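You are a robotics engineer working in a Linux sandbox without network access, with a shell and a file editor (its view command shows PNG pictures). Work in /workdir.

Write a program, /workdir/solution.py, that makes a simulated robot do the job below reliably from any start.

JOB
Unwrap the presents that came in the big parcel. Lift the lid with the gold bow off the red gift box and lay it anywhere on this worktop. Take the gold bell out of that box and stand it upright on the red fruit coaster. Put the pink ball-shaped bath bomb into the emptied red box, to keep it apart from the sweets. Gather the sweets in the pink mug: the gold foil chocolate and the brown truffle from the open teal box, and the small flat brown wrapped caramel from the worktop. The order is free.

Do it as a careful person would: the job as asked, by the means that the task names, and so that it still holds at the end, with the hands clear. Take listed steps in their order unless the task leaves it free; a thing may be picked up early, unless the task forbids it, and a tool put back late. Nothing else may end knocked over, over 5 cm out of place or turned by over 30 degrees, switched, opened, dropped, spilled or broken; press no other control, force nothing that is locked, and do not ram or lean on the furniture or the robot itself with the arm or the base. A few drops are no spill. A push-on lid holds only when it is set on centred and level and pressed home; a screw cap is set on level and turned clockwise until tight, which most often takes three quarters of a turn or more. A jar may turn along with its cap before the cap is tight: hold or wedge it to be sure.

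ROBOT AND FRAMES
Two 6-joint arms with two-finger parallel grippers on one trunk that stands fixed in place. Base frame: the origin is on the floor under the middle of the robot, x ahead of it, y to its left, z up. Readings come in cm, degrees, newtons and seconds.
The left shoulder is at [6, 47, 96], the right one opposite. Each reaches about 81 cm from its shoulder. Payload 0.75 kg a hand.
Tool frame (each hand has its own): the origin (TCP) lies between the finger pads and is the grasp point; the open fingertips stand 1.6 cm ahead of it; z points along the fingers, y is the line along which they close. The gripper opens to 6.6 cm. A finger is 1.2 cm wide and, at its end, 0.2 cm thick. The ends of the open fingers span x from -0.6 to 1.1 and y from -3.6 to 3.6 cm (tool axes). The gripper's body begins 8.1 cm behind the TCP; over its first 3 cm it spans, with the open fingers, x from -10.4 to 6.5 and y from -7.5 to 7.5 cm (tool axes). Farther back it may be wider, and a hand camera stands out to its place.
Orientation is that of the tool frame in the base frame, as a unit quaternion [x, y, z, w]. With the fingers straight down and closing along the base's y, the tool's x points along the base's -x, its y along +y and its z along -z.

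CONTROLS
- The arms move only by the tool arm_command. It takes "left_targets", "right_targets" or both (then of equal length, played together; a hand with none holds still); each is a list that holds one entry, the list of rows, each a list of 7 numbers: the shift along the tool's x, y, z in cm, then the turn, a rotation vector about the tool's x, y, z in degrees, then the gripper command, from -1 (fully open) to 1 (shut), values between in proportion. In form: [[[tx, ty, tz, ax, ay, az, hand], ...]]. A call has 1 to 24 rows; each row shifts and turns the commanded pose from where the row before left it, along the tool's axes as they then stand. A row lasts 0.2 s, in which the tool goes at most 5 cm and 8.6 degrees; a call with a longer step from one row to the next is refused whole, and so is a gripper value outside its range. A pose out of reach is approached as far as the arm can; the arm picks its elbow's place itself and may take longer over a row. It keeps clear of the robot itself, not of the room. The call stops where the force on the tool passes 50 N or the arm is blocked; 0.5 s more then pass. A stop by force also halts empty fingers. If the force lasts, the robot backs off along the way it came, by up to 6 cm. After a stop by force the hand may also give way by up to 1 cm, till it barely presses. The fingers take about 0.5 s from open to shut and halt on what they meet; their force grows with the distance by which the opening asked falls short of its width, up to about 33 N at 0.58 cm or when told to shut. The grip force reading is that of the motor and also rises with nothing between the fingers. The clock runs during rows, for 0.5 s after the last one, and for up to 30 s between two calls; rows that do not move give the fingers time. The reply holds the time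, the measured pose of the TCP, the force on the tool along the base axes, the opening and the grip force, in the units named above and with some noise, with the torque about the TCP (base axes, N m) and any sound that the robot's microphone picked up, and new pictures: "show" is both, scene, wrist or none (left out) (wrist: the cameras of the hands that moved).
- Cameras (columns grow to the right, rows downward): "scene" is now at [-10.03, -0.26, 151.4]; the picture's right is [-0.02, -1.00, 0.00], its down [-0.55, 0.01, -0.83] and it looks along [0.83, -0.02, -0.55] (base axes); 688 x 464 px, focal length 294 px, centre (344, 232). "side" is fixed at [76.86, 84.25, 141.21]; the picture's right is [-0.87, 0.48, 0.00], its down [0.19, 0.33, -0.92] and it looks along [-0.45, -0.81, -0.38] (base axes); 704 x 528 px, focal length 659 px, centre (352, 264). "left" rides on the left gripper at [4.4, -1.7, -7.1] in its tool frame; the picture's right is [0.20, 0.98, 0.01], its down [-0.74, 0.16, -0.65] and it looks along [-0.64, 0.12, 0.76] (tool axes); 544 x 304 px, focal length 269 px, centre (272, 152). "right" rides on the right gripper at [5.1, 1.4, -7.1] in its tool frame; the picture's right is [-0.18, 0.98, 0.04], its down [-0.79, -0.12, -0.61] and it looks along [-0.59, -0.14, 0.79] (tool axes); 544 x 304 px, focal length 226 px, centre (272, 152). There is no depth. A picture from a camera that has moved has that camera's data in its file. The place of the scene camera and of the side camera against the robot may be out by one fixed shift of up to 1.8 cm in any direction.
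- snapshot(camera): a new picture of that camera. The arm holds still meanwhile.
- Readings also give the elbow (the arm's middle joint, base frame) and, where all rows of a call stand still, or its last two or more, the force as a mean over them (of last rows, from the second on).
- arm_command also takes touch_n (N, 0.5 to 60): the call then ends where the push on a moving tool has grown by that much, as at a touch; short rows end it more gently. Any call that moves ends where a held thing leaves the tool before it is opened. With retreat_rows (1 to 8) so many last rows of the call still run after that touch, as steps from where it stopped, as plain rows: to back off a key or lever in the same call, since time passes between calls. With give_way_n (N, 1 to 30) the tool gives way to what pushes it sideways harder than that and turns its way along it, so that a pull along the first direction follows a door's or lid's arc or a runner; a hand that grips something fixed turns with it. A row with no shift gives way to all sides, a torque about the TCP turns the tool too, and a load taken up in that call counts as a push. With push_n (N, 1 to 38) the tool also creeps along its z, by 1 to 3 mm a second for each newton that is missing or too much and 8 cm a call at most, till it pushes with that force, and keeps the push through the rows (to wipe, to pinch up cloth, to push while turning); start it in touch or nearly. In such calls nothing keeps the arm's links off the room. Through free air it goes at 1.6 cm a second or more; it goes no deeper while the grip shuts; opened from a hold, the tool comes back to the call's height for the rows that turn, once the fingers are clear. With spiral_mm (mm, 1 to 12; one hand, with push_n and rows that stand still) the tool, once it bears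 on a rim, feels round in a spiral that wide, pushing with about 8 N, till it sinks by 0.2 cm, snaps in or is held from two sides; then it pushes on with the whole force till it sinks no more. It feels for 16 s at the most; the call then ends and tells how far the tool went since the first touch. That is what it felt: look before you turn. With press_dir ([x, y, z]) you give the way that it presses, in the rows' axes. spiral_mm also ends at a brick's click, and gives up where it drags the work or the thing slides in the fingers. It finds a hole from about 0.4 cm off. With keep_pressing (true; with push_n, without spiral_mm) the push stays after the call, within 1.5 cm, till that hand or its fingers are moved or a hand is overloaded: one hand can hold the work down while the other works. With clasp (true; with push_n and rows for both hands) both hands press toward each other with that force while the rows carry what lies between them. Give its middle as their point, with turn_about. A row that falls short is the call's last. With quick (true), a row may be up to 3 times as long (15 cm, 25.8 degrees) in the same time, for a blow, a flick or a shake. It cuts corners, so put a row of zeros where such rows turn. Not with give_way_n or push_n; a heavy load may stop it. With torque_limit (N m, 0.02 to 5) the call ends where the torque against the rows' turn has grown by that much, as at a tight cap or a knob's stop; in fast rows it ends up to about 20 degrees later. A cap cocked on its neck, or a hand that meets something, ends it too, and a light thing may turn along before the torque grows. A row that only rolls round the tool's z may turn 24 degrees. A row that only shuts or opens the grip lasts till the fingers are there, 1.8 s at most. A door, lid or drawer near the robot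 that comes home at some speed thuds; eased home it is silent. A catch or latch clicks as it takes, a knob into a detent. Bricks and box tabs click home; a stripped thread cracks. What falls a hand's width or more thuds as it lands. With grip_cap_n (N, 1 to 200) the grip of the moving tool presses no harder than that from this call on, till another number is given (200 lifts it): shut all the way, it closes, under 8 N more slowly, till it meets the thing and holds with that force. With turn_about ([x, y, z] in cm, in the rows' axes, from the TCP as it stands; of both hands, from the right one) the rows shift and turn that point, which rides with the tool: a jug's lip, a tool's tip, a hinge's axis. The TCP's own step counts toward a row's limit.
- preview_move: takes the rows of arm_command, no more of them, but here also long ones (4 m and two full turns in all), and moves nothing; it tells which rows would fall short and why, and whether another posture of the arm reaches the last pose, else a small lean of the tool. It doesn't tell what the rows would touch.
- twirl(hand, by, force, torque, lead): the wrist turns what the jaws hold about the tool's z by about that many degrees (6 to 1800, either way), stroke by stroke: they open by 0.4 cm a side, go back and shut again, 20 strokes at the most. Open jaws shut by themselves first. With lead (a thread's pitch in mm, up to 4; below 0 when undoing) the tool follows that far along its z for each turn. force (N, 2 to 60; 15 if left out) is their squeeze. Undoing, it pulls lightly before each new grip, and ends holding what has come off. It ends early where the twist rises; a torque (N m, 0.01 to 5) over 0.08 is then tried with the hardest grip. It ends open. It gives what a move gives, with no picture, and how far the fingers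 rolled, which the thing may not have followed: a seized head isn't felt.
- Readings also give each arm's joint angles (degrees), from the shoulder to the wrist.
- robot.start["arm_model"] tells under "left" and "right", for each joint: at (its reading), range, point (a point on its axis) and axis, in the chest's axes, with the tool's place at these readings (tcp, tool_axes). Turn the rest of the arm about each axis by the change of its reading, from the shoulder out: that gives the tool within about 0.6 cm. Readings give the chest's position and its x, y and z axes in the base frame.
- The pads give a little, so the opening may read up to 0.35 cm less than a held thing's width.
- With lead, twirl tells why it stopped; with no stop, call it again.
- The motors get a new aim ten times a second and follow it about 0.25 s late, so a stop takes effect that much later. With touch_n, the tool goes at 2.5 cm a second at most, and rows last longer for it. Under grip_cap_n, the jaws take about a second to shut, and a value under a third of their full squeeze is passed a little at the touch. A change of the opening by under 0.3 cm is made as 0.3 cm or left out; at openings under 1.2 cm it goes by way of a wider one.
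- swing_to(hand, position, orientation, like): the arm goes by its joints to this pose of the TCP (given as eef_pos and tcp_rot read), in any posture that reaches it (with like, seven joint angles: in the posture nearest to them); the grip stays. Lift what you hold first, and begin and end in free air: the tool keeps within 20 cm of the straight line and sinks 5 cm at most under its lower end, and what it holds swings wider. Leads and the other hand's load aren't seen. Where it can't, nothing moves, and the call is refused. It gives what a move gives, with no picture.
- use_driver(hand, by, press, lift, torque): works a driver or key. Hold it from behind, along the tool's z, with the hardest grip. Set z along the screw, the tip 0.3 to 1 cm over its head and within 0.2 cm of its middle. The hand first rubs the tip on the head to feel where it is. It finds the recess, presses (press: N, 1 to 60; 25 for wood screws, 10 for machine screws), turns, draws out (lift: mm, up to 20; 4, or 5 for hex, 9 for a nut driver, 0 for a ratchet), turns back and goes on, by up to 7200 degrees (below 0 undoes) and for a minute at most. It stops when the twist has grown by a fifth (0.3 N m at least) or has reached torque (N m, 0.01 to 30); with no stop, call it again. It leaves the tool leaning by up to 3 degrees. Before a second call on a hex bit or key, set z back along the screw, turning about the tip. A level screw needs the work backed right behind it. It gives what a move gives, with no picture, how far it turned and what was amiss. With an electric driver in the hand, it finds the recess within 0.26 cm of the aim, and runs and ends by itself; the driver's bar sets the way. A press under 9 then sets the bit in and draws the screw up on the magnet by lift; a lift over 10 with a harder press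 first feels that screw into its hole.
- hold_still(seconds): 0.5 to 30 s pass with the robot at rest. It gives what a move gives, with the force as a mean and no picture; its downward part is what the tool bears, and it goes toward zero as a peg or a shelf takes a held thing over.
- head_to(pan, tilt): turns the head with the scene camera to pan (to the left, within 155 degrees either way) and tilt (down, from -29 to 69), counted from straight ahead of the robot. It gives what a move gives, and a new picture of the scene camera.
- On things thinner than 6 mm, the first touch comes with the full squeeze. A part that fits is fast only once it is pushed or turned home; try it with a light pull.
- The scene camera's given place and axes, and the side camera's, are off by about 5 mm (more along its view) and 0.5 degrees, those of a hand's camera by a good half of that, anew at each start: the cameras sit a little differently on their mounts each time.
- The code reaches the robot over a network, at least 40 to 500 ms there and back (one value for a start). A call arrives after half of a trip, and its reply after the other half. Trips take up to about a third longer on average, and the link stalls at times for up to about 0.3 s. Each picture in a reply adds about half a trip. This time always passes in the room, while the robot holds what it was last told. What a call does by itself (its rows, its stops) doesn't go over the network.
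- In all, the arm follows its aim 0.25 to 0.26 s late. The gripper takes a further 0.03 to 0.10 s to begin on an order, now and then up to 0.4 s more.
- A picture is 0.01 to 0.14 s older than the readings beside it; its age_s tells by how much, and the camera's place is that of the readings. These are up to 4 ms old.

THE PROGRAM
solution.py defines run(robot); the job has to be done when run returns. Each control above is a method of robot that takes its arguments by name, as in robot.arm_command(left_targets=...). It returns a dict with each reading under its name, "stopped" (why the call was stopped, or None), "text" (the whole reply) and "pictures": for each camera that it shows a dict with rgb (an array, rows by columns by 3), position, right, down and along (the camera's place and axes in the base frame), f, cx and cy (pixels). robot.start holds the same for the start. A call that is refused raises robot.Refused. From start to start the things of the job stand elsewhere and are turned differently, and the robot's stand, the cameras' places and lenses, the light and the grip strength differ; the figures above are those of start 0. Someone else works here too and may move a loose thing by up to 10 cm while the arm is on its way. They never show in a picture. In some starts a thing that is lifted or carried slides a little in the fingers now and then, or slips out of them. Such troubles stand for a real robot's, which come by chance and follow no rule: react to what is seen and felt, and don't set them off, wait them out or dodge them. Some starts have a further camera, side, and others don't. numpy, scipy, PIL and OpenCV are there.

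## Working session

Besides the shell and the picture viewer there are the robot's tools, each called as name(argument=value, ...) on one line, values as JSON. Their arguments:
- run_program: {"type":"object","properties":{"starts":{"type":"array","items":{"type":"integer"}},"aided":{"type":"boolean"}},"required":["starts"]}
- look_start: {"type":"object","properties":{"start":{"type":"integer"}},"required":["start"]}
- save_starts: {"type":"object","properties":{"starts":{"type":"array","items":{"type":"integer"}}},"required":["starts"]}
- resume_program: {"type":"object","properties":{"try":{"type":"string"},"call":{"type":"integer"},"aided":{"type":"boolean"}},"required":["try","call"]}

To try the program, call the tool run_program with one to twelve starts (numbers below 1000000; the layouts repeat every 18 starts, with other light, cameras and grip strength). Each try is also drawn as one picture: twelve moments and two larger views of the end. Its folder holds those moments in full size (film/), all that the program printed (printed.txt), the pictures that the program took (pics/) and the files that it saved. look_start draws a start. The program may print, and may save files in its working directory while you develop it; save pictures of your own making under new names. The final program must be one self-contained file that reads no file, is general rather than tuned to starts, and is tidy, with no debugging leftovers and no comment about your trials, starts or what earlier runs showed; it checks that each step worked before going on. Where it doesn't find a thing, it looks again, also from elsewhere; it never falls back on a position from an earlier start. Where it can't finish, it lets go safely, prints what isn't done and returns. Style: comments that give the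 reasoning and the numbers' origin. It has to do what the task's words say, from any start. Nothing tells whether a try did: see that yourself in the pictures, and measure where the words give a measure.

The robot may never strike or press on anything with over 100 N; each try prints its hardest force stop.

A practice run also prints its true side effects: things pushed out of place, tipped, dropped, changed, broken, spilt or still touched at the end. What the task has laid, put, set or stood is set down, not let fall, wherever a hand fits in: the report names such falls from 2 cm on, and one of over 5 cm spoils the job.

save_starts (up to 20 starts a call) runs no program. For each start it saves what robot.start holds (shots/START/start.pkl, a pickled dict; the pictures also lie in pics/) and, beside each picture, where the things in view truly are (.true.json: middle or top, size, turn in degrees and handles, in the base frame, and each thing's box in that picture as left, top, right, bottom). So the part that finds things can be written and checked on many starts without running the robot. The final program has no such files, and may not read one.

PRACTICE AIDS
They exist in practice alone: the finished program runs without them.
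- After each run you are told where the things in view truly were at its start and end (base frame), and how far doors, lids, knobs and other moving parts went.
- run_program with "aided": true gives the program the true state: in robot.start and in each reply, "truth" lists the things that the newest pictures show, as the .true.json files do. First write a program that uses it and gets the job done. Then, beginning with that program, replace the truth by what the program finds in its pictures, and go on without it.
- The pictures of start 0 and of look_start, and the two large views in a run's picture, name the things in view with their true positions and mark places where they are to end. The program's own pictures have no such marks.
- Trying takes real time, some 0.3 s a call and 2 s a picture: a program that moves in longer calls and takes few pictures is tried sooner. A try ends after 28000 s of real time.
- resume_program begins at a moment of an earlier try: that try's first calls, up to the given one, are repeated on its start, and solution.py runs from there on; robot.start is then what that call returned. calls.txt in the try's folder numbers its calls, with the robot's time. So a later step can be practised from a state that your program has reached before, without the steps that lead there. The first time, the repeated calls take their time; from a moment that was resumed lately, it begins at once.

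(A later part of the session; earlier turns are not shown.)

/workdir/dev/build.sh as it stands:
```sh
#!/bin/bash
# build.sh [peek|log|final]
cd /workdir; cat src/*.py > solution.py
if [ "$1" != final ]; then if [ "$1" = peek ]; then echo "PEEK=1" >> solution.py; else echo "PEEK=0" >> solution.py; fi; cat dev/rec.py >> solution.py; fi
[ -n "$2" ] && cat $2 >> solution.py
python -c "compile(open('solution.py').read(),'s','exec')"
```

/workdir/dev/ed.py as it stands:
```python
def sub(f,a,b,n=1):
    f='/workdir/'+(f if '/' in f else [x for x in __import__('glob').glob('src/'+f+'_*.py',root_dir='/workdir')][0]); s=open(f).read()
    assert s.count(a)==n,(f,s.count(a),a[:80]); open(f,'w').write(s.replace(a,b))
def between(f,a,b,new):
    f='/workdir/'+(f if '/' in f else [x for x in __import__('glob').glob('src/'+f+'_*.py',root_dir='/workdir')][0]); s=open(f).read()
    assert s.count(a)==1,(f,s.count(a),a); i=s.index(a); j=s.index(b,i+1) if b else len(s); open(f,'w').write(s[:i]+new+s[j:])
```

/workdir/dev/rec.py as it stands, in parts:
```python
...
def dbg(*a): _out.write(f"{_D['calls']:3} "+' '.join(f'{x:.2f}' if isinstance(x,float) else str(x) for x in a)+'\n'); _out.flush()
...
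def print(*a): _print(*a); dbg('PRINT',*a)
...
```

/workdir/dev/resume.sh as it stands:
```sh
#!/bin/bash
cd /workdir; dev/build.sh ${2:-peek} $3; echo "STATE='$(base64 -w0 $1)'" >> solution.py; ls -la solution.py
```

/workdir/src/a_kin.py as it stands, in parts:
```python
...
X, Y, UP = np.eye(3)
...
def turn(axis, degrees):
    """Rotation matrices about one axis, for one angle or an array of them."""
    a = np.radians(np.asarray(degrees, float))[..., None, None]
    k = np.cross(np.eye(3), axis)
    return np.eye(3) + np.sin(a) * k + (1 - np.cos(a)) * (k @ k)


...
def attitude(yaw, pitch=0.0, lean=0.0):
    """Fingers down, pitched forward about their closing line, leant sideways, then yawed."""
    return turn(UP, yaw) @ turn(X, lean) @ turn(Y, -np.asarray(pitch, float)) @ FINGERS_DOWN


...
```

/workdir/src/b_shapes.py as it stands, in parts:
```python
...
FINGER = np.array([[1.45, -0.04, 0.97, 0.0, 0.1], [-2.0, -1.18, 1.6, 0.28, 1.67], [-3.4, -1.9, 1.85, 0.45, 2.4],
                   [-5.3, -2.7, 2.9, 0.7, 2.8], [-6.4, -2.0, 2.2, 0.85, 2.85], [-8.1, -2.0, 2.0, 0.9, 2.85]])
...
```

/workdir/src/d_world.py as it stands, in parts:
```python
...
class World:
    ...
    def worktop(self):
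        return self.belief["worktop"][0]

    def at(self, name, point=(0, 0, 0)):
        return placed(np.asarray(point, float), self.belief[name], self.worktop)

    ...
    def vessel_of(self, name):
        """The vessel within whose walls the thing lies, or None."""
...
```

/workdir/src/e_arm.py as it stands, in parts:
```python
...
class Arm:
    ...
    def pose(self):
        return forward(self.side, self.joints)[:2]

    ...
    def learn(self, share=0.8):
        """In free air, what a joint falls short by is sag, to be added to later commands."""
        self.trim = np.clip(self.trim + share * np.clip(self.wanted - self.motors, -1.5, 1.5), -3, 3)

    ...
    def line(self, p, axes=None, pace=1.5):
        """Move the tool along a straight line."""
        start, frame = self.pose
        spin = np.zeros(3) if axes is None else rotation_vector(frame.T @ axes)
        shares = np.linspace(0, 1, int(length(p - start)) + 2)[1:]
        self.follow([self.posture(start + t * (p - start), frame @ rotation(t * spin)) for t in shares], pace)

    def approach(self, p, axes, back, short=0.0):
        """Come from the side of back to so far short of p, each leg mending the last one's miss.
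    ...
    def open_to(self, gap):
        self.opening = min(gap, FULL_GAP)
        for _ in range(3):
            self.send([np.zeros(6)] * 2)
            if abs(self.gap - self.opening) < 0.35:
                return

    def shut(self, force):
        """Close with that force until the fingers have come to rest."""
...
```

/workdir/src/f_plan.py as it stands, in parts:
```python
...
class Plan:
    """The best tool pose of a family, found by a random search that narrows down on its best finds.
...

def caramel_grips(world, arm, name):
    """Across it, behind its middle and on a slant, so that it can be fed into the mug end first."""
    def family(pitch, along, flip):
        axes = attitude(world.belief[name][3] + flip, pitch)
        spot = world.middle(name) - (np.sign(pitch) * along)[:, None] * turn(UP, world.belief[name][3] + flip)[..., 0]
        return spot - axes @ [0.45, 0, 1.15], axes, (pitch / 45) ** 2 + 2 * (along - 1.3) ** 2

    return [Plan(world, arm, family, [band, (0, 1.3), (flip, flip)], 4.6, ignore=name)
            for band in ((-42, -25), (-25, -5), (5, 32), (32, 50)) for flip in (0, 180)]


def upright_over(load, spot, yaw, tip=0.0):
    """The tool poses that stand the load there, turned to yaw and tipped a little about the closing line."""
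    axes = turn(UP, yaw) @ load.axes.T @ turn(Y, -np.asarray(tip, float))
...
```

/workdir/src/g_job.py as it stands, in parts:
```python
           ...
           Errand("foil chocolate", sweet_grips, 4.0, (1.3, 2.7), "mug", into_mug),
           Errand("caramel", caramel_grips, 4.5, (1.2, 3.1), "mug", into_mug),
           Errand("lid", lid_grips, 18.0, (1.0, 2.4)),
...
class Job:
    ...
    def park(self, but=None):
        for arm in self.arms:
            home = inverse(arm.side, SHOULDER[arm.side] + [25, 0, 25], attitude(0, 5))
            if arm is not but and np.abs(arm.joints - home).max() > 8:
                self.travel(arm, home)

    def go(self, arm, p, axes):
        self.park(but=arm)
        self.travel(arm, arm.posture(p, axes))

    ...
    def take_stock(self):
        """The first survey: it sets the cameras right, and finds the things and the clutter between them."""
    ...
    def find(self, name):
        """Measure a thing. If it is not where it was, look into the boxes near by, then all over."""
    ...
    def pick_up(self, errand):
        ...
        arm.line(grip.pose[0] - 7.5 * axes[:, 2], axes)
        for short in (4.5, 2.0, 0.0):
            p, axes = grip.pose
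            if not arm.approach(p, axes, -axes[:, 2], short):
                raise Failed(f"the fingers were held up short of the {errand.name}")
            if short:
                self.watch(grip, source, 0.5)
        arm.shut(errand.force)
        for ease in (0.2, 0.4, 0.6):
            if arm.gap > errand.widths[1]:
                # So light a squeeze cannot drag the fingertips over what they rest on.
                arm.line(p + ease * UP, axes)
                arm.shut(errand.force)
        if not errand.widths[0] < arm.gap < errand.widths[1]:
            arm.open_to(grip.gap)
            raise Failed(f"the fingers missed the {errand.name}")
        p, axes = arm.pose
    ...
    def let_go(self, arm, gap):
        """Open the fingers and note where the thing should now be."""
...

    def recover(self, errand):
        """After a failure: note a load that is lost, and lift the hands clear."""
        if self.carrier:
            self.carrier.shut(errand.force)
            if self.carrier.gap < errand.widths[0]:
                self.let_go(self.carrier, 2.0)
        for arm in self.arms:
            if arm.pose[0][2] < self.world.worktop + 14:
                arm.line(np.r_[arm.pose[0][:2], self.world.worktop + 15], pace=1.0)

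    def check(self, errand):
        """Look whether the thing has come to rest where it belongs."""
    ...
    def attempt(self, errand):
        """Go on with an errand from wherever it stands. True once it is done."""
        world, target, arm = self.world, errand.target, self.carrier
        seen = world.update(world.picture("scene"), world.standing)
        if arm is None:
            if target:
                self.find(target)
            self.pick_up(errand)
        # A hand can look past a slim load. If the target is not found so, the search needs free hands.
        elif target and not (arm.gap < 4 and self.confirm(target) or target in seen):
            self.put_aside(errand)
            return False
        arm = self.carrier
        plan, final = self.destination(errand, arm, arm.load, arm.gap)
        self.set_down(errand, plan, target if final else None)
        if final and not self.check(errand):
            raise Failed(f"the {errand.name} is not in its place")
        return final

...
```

View /tmp/m.png

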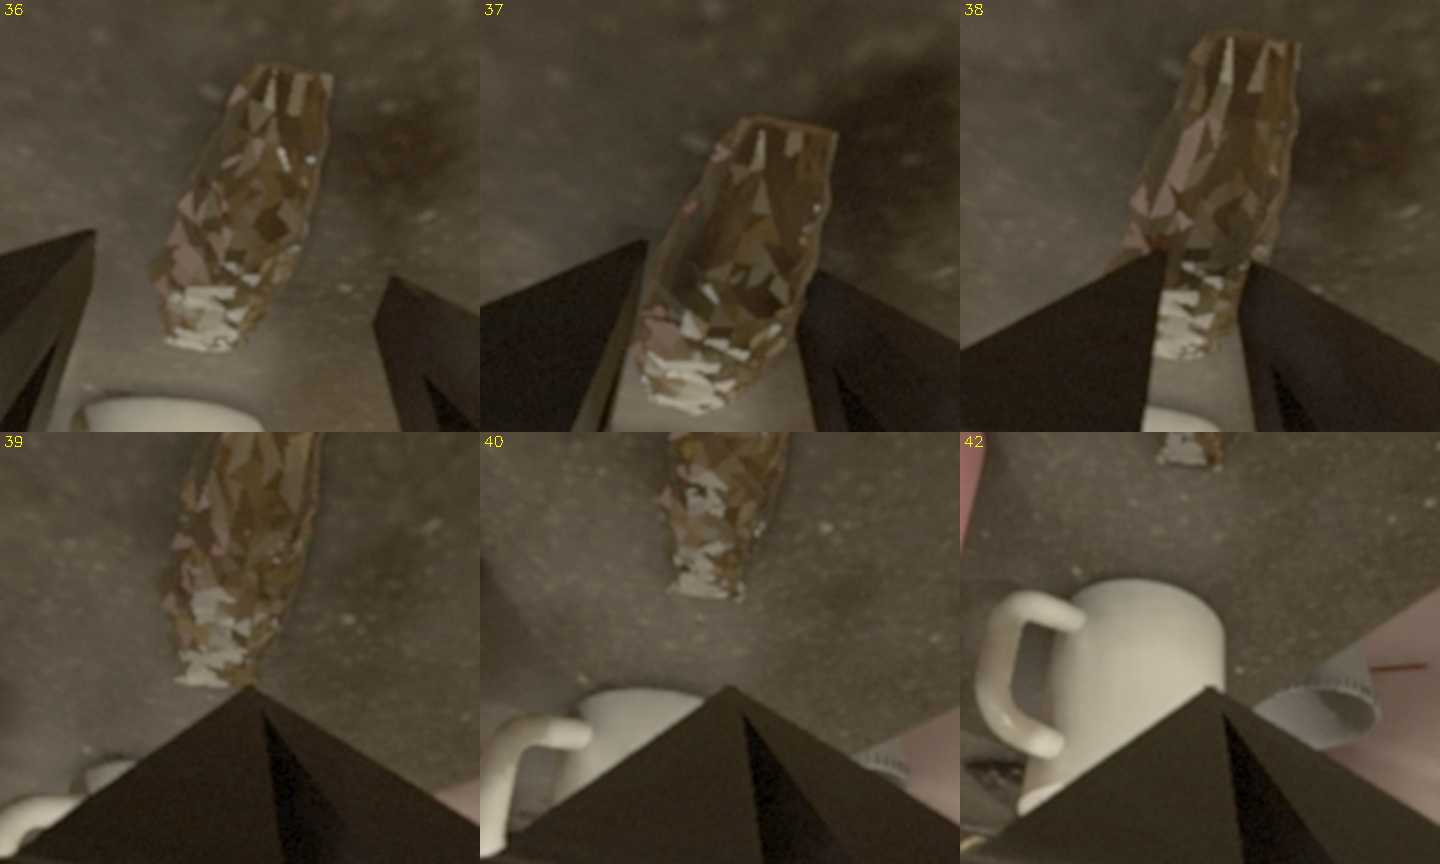

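```bash
cd /workdir && for f in runs/01[3-9]*/out.txt runs/020*/out.txt; do awk -v f=$f '/ERRAND/{e=$3} e=="caramel"&&/PLAN caramel/{p=$0; sub(/.*grips [a-z]* \[ */,"",p); split(p,a," "); o=o" P"a[1]} e=="caramel"&&/approach/{z=$NF} e=="caramel"&&/  shut/{o=o" z"z" "$3} e=="caramel"&&/let go/{o=o">"$4} END{if(o)print f,o}' $f; done | sed 's/runs.//;s/.out.txt//;s/_start/_/;s/\]//g' | awk '{n=$1; sub(/.*_/,"",n); print n%18,$0}' | sort -n | cut -c1-120; python - <<'E'
import json,glob
for s in (0,2,3,5,16):
    for x in glob.glob(f'/workdir/shots/{s}/pics/*scene.true.json'):
        d=json.load(open(x)); d=d if isinstance(d,list) else d.get('things',d)
        print([t for t in d if t['name']=='wrapped caramel'])
E
```

```text
0 015_0  P-25. z-0.11 2.63>2.63
0 020_108  P-25. z 2.57>2.57
1 018_1  P32. z-0.13 2.64>2.64
1 020_109  P14.8 z 2.64>2.64
2 015_2  P32. z-0.01 2.90>2.90
2 020_110  P32. z-0.05 2.98>2.98
3 015_3  P32. z0.05 2.91>2.89
3 020_111  P32. z0.02 2.94>2.91
4 018_4  P32. z 2.60 z 0.00>0.00 P32. z0.06 2.09>2.04
4 020_112  P32. z 2.96 z 0.00>0.00 P32. z0.04 3.04>2.92
5 015_5  P-5. z-0.15 2.67>2.67
5 017_5  P-5. z 2.65>2.65
5 020_113  P-5. z 2.58 z 0.00>0.00
6 015_6  P32. z0.06 2.76>2.76
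6 020_114  P32. z-0.02 2.83>2.83
7 015_7  P-34.6 z0.01 2.97>2.97
7 020_115  P-33.4 z0.01 2.91>2.91
8 018_8  P32. z0.01 2.45>2.17
9 019_27  P-25. P-25. z-0.18 2.57>2.57
10 015_10  P-28.5 z0.04 2.70>0.68 P32. z-0.01 2.64>2.54
10 020_118  P32. z-0.04 2.55 z-0.04 0.00>0.00 P32. z0.09 2.52>2.37
11 015_11  P-25. z 2.97>2.98
12 018_12  P48.7 P33.7 P33.7 P25.8 P30.5 P34.8 z0.81 4.45 z0.81 3.64 z0.81 2.80 z0.81 0.00>0.00 P10.3 z-0.19 0.00 P7.9 z
12 019_30  P13.9 z0.03 2.94>2.92
13 018_13  P-25. P-25. z0.09 2.59>2.59
13 020_121  P-25. z0.02 2.97 z0.02 0.00>0.00 P-25. z0.05 2.94>2.94
14 018_14  P32. z-0.04 2.61>2.61
14 020_122  P-25. z0.03 2.70>2.69
15 018_15  P32. z0.01 2.64>2.43
16 018_16  P32. z-0.06 2.70>2.70
16 020_124  P32. z0.05 2.52 z0.05 0.00>0.00 P32. z0.12 2.69>2.69
17 018_17  P31.8 P46.8 z 0.00
17 019_35  P-33.1 z-0.08 2.90>2.84
[{'name': 'wrapped caramel', 'centre': [44.5, 35.5, 92.3], 'size': [4.2, 9.4, 1.9], 'yaw': 161.0, 'tilt': 0, 'foot_top_z': [91.4, 93.3], 'box': [185, 297, 210, 315]}]
[{'name': 'wrapped caramel', 'centre': [38.0, 46.3, 91.3], 'size': [4.2, 9.4, 1.9], 'yaw': -3.0, 'tilt': 0, 'foot_top_z': [90.3, 92.2], 'box': [178, 235, 207, 247]}]
[{'name': 'wrapped caramel', 'centre': [41.3, 48.7, 92.0], 'size': [4.2, 9.4, 1.9], 'yaw': -98.0, 'tilt': 0, 'foot_top_z': [91.1, 93.0], 'box': [172, 232, 207, 257]}]
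[{'name': 'wrapped caramel', 'centre': [52.1, 19.0, 92.6], 'size': [4.2, 9.4, 1.9], 'yaw': -180.0, 'tilt': 0, 'foot_top_z': [91.7, 93.5], 'box': [148, 291, 189, 302]}]
[{'name': 'wrapped caramel', 'centre': [36.9, 44.9, 92.4], 'size': [4.2, 9.4, 1.9], 'yaw': 140.0, 'tilt': 0, 'foot_top_z': [91.5, 93.4], 'box': [192, 231, 204, 255]}]
```

```bash
cd /workdir && cat > /tmp/x2.py <<'E'
def _exp(J):
    J.take_stock(); W=J.world; a=W.arms['left']; n='caramel'
    for along in(0,-1.4,1.4):
        J.find(n); yaw=(W.belief[n][3]+90)%180-90; ax=attitude(yaw,0); dbg('yaw',yaw,W.belief[n],_D['T'].get(n),W.worktop)
        c=W.at(n)+along*turn(UP,yaw)[:,0]-ax@[.45,0,1.45]
        J.go(a,c+8*UP,ax); a.learn(); a.open_to(4.2); o=[]
        for h in(1.7,1.4,1.1,.85,.6,.4,.2,0):
            a.approach(c+h*UP,ax,UP); a.line(c+h*UP,ax); a.shut(4.5); o.append(f'{a.pose[0][2]-c[2]:.2f}:{a.gap:.2f}'); a.open_to(4.2)
        dbg('RES',along,*o); a.line(c+6*UP,ax)
Job.work=_exp
E
ls runs/019_start30/state*; dev/resume.sh runs/019_start30/state_*_cara.pkl peek /tmp/x2.py
```

```text
runs/019_start30/state_104_cara.pkl
runs/019_start30/state_145_lid.pkl
runs/019_start30/state_181_bell.pkl
runs/019_start30/state_216_bath.pkl
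runs/019_start30/state_28_truf.pkl
runs/019_start30/state_67_foil.pkl
-rw-r--r-- 1 agent agent 530580 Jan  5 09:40 solution.py
```

resume_program(try="019_start30", call=104, aided=true)

```text
start 30: the program ran to its end; ended at 415 s after 175 calls; force stops 0; side effects: none; picture: runs/022_start30/film.png
truly, at the start (base frame, cm): box lid middle [49.9, 18.2, 101.1], turned -86.0 degrees; fruit coaster middle [63.6, 29.2, 91.7], turned -81.0 degrees; wrapped caramel middle [56.8, 56.7, 92.5], turned -137.0 degrees; mug middle [63.5, 40.5, 96.3], turned -26.0 degrees; foil chocolate middle [48.8, 38.1, 92.8], turned -97.0 degrees; chocolate truffle middle [48.7, 34.1, 93.0], turned -97.0 degrees; bath bomb middle [35.5, -23.5, 94.4], turned -92.0 degrees; gift box middle [49.9, 18.2, 96.4], turned -86.0 degrees; wooden star middle [41.3, -51.8, 92.3], turned -94.0 degrees; gift box middle [48.8, 36.1, 94.6], turned -97.0 degrees; teaspoon middle [40.1, -66.4, 91.9], turned -93.0 degrees; box lid middle [38.9, -83.7, 93.6], turned -94.0 degrees
truly, at the end (base frame, cm): box lid middle [49.9, 18.2, 101.1], turned -86.0 degrees; fruit coaster middle [63.6, 29.2, 91.7], turned -81.0 degrees; wrapped caramel middle [56.8, 56.6, 92.5], turned -131.0 degrees; mug middle [67.1, 49.1, 96.3], turned -24.0 degrees; chocolate truffle middle [64.1, 50.8, 93.5], turned -173.0 degrees; bath bomb middle [35.5, -23.5, 94.4], turned -92.0 degrees; gift box middle [49.9, 18.2, 96.4], turned -86.0 degrees; mug middle [68.8, 61.0, 96.4], turned -114.0 degrees; bag of sugar middle [44.6, 71.3, 98.2], turned -123.0 degrees; gift box middle [48.7, 36.1, 94.6], turned -97.0 degrees; ribbon middle [81.0, 52.8, 91.6]; wooden star middle [41.3, -51.8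, 92.3], turned -94.0 degrees; top kitchen chest drawer middle [62.8, 27.5, 78.3], slid to 0.0 (shut 0.0, open 58.5); teaspoon middle [40.1, -66.4, 91.9], turned -93.0 degrees; overripe banana middle [93.8, 65.1, 93.2]; marker pen middle [66.8, 17.3, 92.4], turned -104.0 degrees
truly, parts that move: top kitchen chest drawer slides from 0 (shut) to 585 (open) mm: 0 at the start, 0 to 0 on the way, 0 at the end; second kitchen chest drawer slides from 0 (shut) to 585 (open) mm: 0 at the start, 0 to 0 on the way, 0 at the end
Not done: bringing the caramel to the mug.
Not done: bringing the lid to the worktop.
Not done: bringing the bell to the coaster.
Not done: bringing the bath bomb to the red box.
```

```bash
cd /workdir && grep -E 'RES|yaw|Error' runs/022*/out.txt
```

```text
106 yaw -63.22 [ 56.19  56.75  -0.01 -63.22   1.     1.  ] [  56.8   56.7   91.5 -137.     0. ] 91.41
161 RES 0 1.48:1.86 1.43:1.86 0.87:2.70 0.54:2.83 0.83:2.70 0.31:2.89 0.23:2.86 0.17:2.86
165 yaw -63.35 [ 56.17  56.75  -0.01 -63.35   1.     1.  ] [  56.7   56.6   91.5 -138.     0. ] 91.40
220 RES -1.40 1.74:1.16 1.48:1.89 1.01:2.78 0.42:3.10 0.92:2.92 0.34:3.13 0.35:3.13 0.17:4.00
224 yaw -63.10 [ 56.18  56.76  -0.01 -63.1    1.     1.  ] [  57.    56.6   91.5 -131.     0. ] 91.40
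278 RES 1.40 1.37:1.81 1.31:1.86 1.01:2.32 1.00:2.30 0.66:2.51 0.30:2.57 0.17:2.65 0.17:3.86
```

```bash
cd /workdir && PYTHONPATH=dev python - <<'E'
from ed import *
between('f','def caramel_grips(','    return [Plan(world, arm, family, [band, (0, 1.3)','''def caramel_grips(world, arm, name):
    """Across it, behind its middle and on a slant, so that it can be fed into the mug end first.

    Its sides are steep only in their lowest 7 mm, so the fingertips' lower corners just meet the worktop.
    """
    def family(pitch, along, flip):
        yaw = world.belief[name][3] + flip
        axes = attitude(yaw, pitch)
        spot = world.at(name) - (np.sign(pitch) * along)[:, None] * turn(UP, yaw)[..., 0]
        spot[:, 2] += 0.5 * np.abs(axes[:, 2, 0]) - 0.1
        return spot - axes @ [0.45, 0, FINGER[0, 0]], axes, (pitch / 45) ** 2 + 2 * (along - 1.3) ** 2

''')
sub('g','4.5, (1.2, 3.1)','6.0, (1.2, 3.25)')
sub('g','for ease in (0.2, 0.4, 0.6):','for ease in (0.15, 0.3, 0.45, 0.65, 0.9):')
between('g','    def recover(','        for arm in self.arms:\n            if arm.pose[0][2] <','''    def recover(self, errand):
        """After a failure: note a load that is lost, and lift the hands clear."""
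        arm = self.carrier
        if arm:
            with contextlib.suppress(Failed):
                # What merely lies between the fingers stays behind now.
                arm.line(arm.pose[0] + 1.5 * UP, pace=1.0)
            arm.shut(errand.force)
            if arm.gap < errand.widths[0]:
                self.let_go(arm, 2.0)
''')
sub('g','''        if arm is None:
            if target:
''','''        if arm is None:
            if target and world.vessel_of(errand.name) == target:
                return self.check(errand)  # it has slipped out right over its place
            if target:
''')
E
cat > /tmp/x1.py <<'E'
_D['leave']=('lid','bell','bath bomb')
E
dev/resume.sh runs/020_start118/state_101_cara.pkl peek /tmp/x1.py
```

```text
-rw-r--r-- 1 agent agent 538381 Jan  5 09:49 solution.py
```

resume_program(try="020_start118", call=101)

```text
start 118: the program ran to its end; ended at 276 s after 45 calls; force stops 0; side effects: none; picture: runs/023_start118/film.png
truly, at the start (base frame, cm): 
truly, at the end (base frame, cm):
```

```bash
cd /workdir && grep -v view runs/023*/out.txt | cut -c1-150; dev/resume.sh runs/020_start121/state_103_cara.pkl peek /tmp/x1.py
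```

```text
101 ERRAND caramel
106 PLAN caramel_grips left [-29.1   1.3 180. ] cost 0.65 p [53.  48.8 91.1] q [ -3  13 108  22  34 139] 
113   approach True (0,0,0)(0,1,1) off [-2.   -0.92  3.83]
116   approach True (-1,-1,-1)(0,1,0) off [-0.92 -0.5   1.79]
120   approach True (1,0,1)(0,0,0)(0,2,-3) off [ 0.04 -0.14  0.32]
122   shut 2.64 5.40
124 PLAN into_mug left [ 7.7 32.4 -2.2  0.7 -0.1  7.6] cost 5.95 p [64.9 42.9 99.7] q [ -6  26  70   7  51 -17] mug:0.7
124   route True room 3.50 3.25 h 4 6 10 11 12 14
135   approach True (0,-1,0)(0,1,0)(0,0,-1)(0,0,-1)(0,1,1)(0,0,0)(1,0,0) off [-0.07 -0.02 -0.01]
138   let go 2.61 3.03
146 END clock 276.30 cpu 4.06 [-0.65  0.19  0.19  3.14 -1.2   0.61 -0.23  0.16  0.05 -0.21 -0.16 -0.07  0.24 -0.1   0.1  -0.15] [-0.26  0.15  0.    0.
-rw-r--r-- 1 agent agent 548025 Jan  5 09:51 solution.py
```

resume_program(try="020_start121", call=103)

```text
start 121: the program ran to its end; ended at 344 s after 80 calls; force stops 0; side effects: none; picture: runs/024_start121/film.png
truly, at the start (base frame, cm): 
truly, at the end (base frame, cm): 
caramel: stopped in row 6 (left hand): the held thing left the tool; the commanded pose is now the measured one
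```

```bash
cd /workdir && grep -v view runs/024*/out.txt | cut -c1-150; dev/resume.sh runs/020_start112/state_104_cara.pkl peek /tmp/x1.py
```

```text
103 ERRAND caramel
108 PLAN caramel_grips left [-25.    1.3   0. ] cost 0.53 p [51.  60.5 93. ] q [ 23  39  60 -16 100 -41] 
114   approach True (1,-1,2)(0,-1,0) off [0.89 1.79 4.13]
117   approach True (0,1,3)(0,1,2) off [0.4  0.67 1.64]
121   approach True (-1,1,0)(0,-1,-1)(-1,-1,-3) off [0.08 0.11 0.31]
123   shut 2.90 6.60
125 STOPPED stopped in row 6 (left hand): the held thing left the tool; the commanded pose is now the measured one
125 PRINT caramel: stopped in row 6 (left hand): the held thing left the tool; the commanded pose is now the measured one
127   shut 0.00 12.30
130   let go 0.00 2.01
137 PLAN caramel_grips left [-25.    1.3 180. ] cost 0.43 p [49.  56.5 93. ] q [  3  11 105  26  53 110] 
144   approach True (1,1,1)(0,0,1) off [-0.92 -1.61  4.  ]
147   approach True (0,1,0)(-1,-1,1) off [-0.34 -0.64  1.76]
151   approach True (0,0,0)(0,0,0)(0,2,-3) off [ 0.02 -0.17  0.29]
153   shut 3.50 4.40
156   shut 3.46 3.10
159   shut 2.61 7.90
161 PLAN into_mug left [-28.6  36.3  -4.4   0.2  -0.5   8.3] cost 6.89 p [ 66.7  38.5 102.1] q [ -2  32  58 -22  60  31] mug:0.9
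161   route True room 8.20 3.12 h 4 5 4 4 5 8 10 13 13
172   approach True (0,0,1)(0,1,1)(-1,-1,0)(0,-1,1)(1,1,-2)(1,0,1)(-1,0,-2) off [0.06 0.03 0.17]
175   let go 2.61 3.00
183 END clock 343.90 cpu 7.50 [-0.75 -0.2   0.06  1.75 -3.7   0.34 -0.04  0.09 -0.14 -0.27 -0.13  0.1   0.31 -0.05 -0.08 -0.2 ] [-0.17  0.21 -0.08 -3.
-rw-r--r-- 1 agent agent 514697 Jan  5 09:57 solution.py
```

resume_program(try="020_start112", call=104)

```text
start 112: the program ran to its end; ended at 569 s after 199 calls; force stops 0; side effects: none; picture: runs/025_start112/film.png
truly, at the start (base frame, cm): 
truly, at the end (base frame, cm): 
truly, parts that move: top kitchen chest drawer slides from 0 (shut) to 585 (open) mm: 0 at the start, 0 to 0 on the way, 0 at the end
caramel: stopped in row 8 (left hand): the held thing left the tool; the commanded pose is now the measured one
caramel: the caramel is not in its place
caramel: the caramel was not found
caramel: the caramel was not found
Not done: bringing the caramel to the mug.
```

```bash
cd /workdir && grep -v view runs/025*/out.txt | cut -c1-150
```

```text
104 ERRAND caramel
109 PLAN caramel_grips left [-25.    1.3   0. ] cost 0.51 p [34.6 43.7 92.7] q [  5   4 115 -17  80 -37] 
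115   approach True (-1,-1,0)(0,0,1) off [1.32 1.39 4.01]
118   approach True (-1,1,0)(1,-1,1) off [0.52 0.68 1.73]
122   approach True (-1,0,-1)(0,0,-1)(-1,-1,-4) off [0.13 0.13 0.42]
124   shut 4.64 6.40
127   shut 4.60 4.80
130   shut 4.56 4.50
133   shut 3.98 3.90
136   shut 2.57 6.60
138 STOPPED stopped in row 8 (left hand): the held thing left the tool; the commanded pose is now the measured one
138 PRINT caramel: stopped in row 8 (left hand): the held thing left the tool; the commanded pose is now the measured one
140   shut 0.00 9.30
143   let go 0.00 1.99
150 PLAN caramel_grips left [-25.    1.3 180. ] cost 0.56 p [32.2 40.4 92.8] q [-32 -15 136  30  56  88] 
156   approach True (0,-1,0)(0,1,1) off [-1.38 -1.45  4.02]
159   approach True (0,0,0)(0,-1,-2) off [-0.57 -0.48  1.97]
163   approach True (0,0,-1)(0,0,0)(1,1,-3) off [-0.11 -0.12  0.32]
165   shut 4.52 5.70
168   shut 4.52 5.80
171   shut 4.52 5.40
174   shut 4.49 3.40
178   shut 2.92 7.20
180 PLAN into_mug left [27.6 35.1 -1.2  0.7  0.2  8.3] cost 7.08 p [ 58.1  42.4 102.1] q [-13  15  85  26  54 -52] mug:0.9
180   route True room 6.28 3.40 h 4 5 4 5 7 9 12 13 13
191   approach True (0,0,0)(-1,0,0)(0,0,0)(0,0,1)(0,1,-1)(0,0,-1)(0,0,1) off [-0.02  0.04 -0.05]
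194   let go 2.85 3.35
200 PRINT caramel: the caramel is not in its place
228 cand caramel
251 cand caramel
251 PRINT caramel: the caramel was not found
251 ERRAND caramel
279 cand caramel
302 cand caramel
302 PRINT caramel: the caramel was not found
303 PRINT Not done: bringing the caramel to the mug.
303 END clock 569.20 cpu 22.38 [ 0.07  0.08 -0.05 -0.09  1.72  4.82 -0.13  0.19 -0.16 -0.09  0.18  0.37  0.1  -0.08  0.13  0.11] [ 0.01  0.28  0.36  2
```

```bash
cd /workdir && ls && wc -l src/*.py && cat dev/build.sh && ls runs | tail -30
```

```text
bak
dev
pics
runs
shots
solution.py
src
start0
tmp
  105 src/a_kin.py
  115 src/b_shapes.py
  332 src/c_vision.py
  444 src/d_world.py
  198 src/e_arm.py
  233 src/f_plan.py
  412 src/g_job.py
 1839 total
#!/bin/bash
# build.sh [peek|log|final]
cd /workdir; cat src/*.py > solution.py
if [ "$1" != final ]; then if [ "$1" = peek ]; then echo "PEEK=1" >> solution.py; else echo "PEEK=0" >> solution.py; fi; cat dev/rec.py >> solution.py; fi
[ -n "$2" ] && cat $2 >> solution.py
python -c "compile(open('solution.py').read(),'s','exec')"
018_start1
018_start12
018_start13
018_start14
018_start15
018_start16
018_start17
018_start4
018_start8
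018_start9
019_start27
019_start30
019_start35
020_start108
020_start109
020_start110
020_start111
020_start112
020_start113
020_start114
020_start115
020_start118
020_start121
020_start122
020_start124
021_start118
022_start30
023_start118
024_start121
025_start112
```

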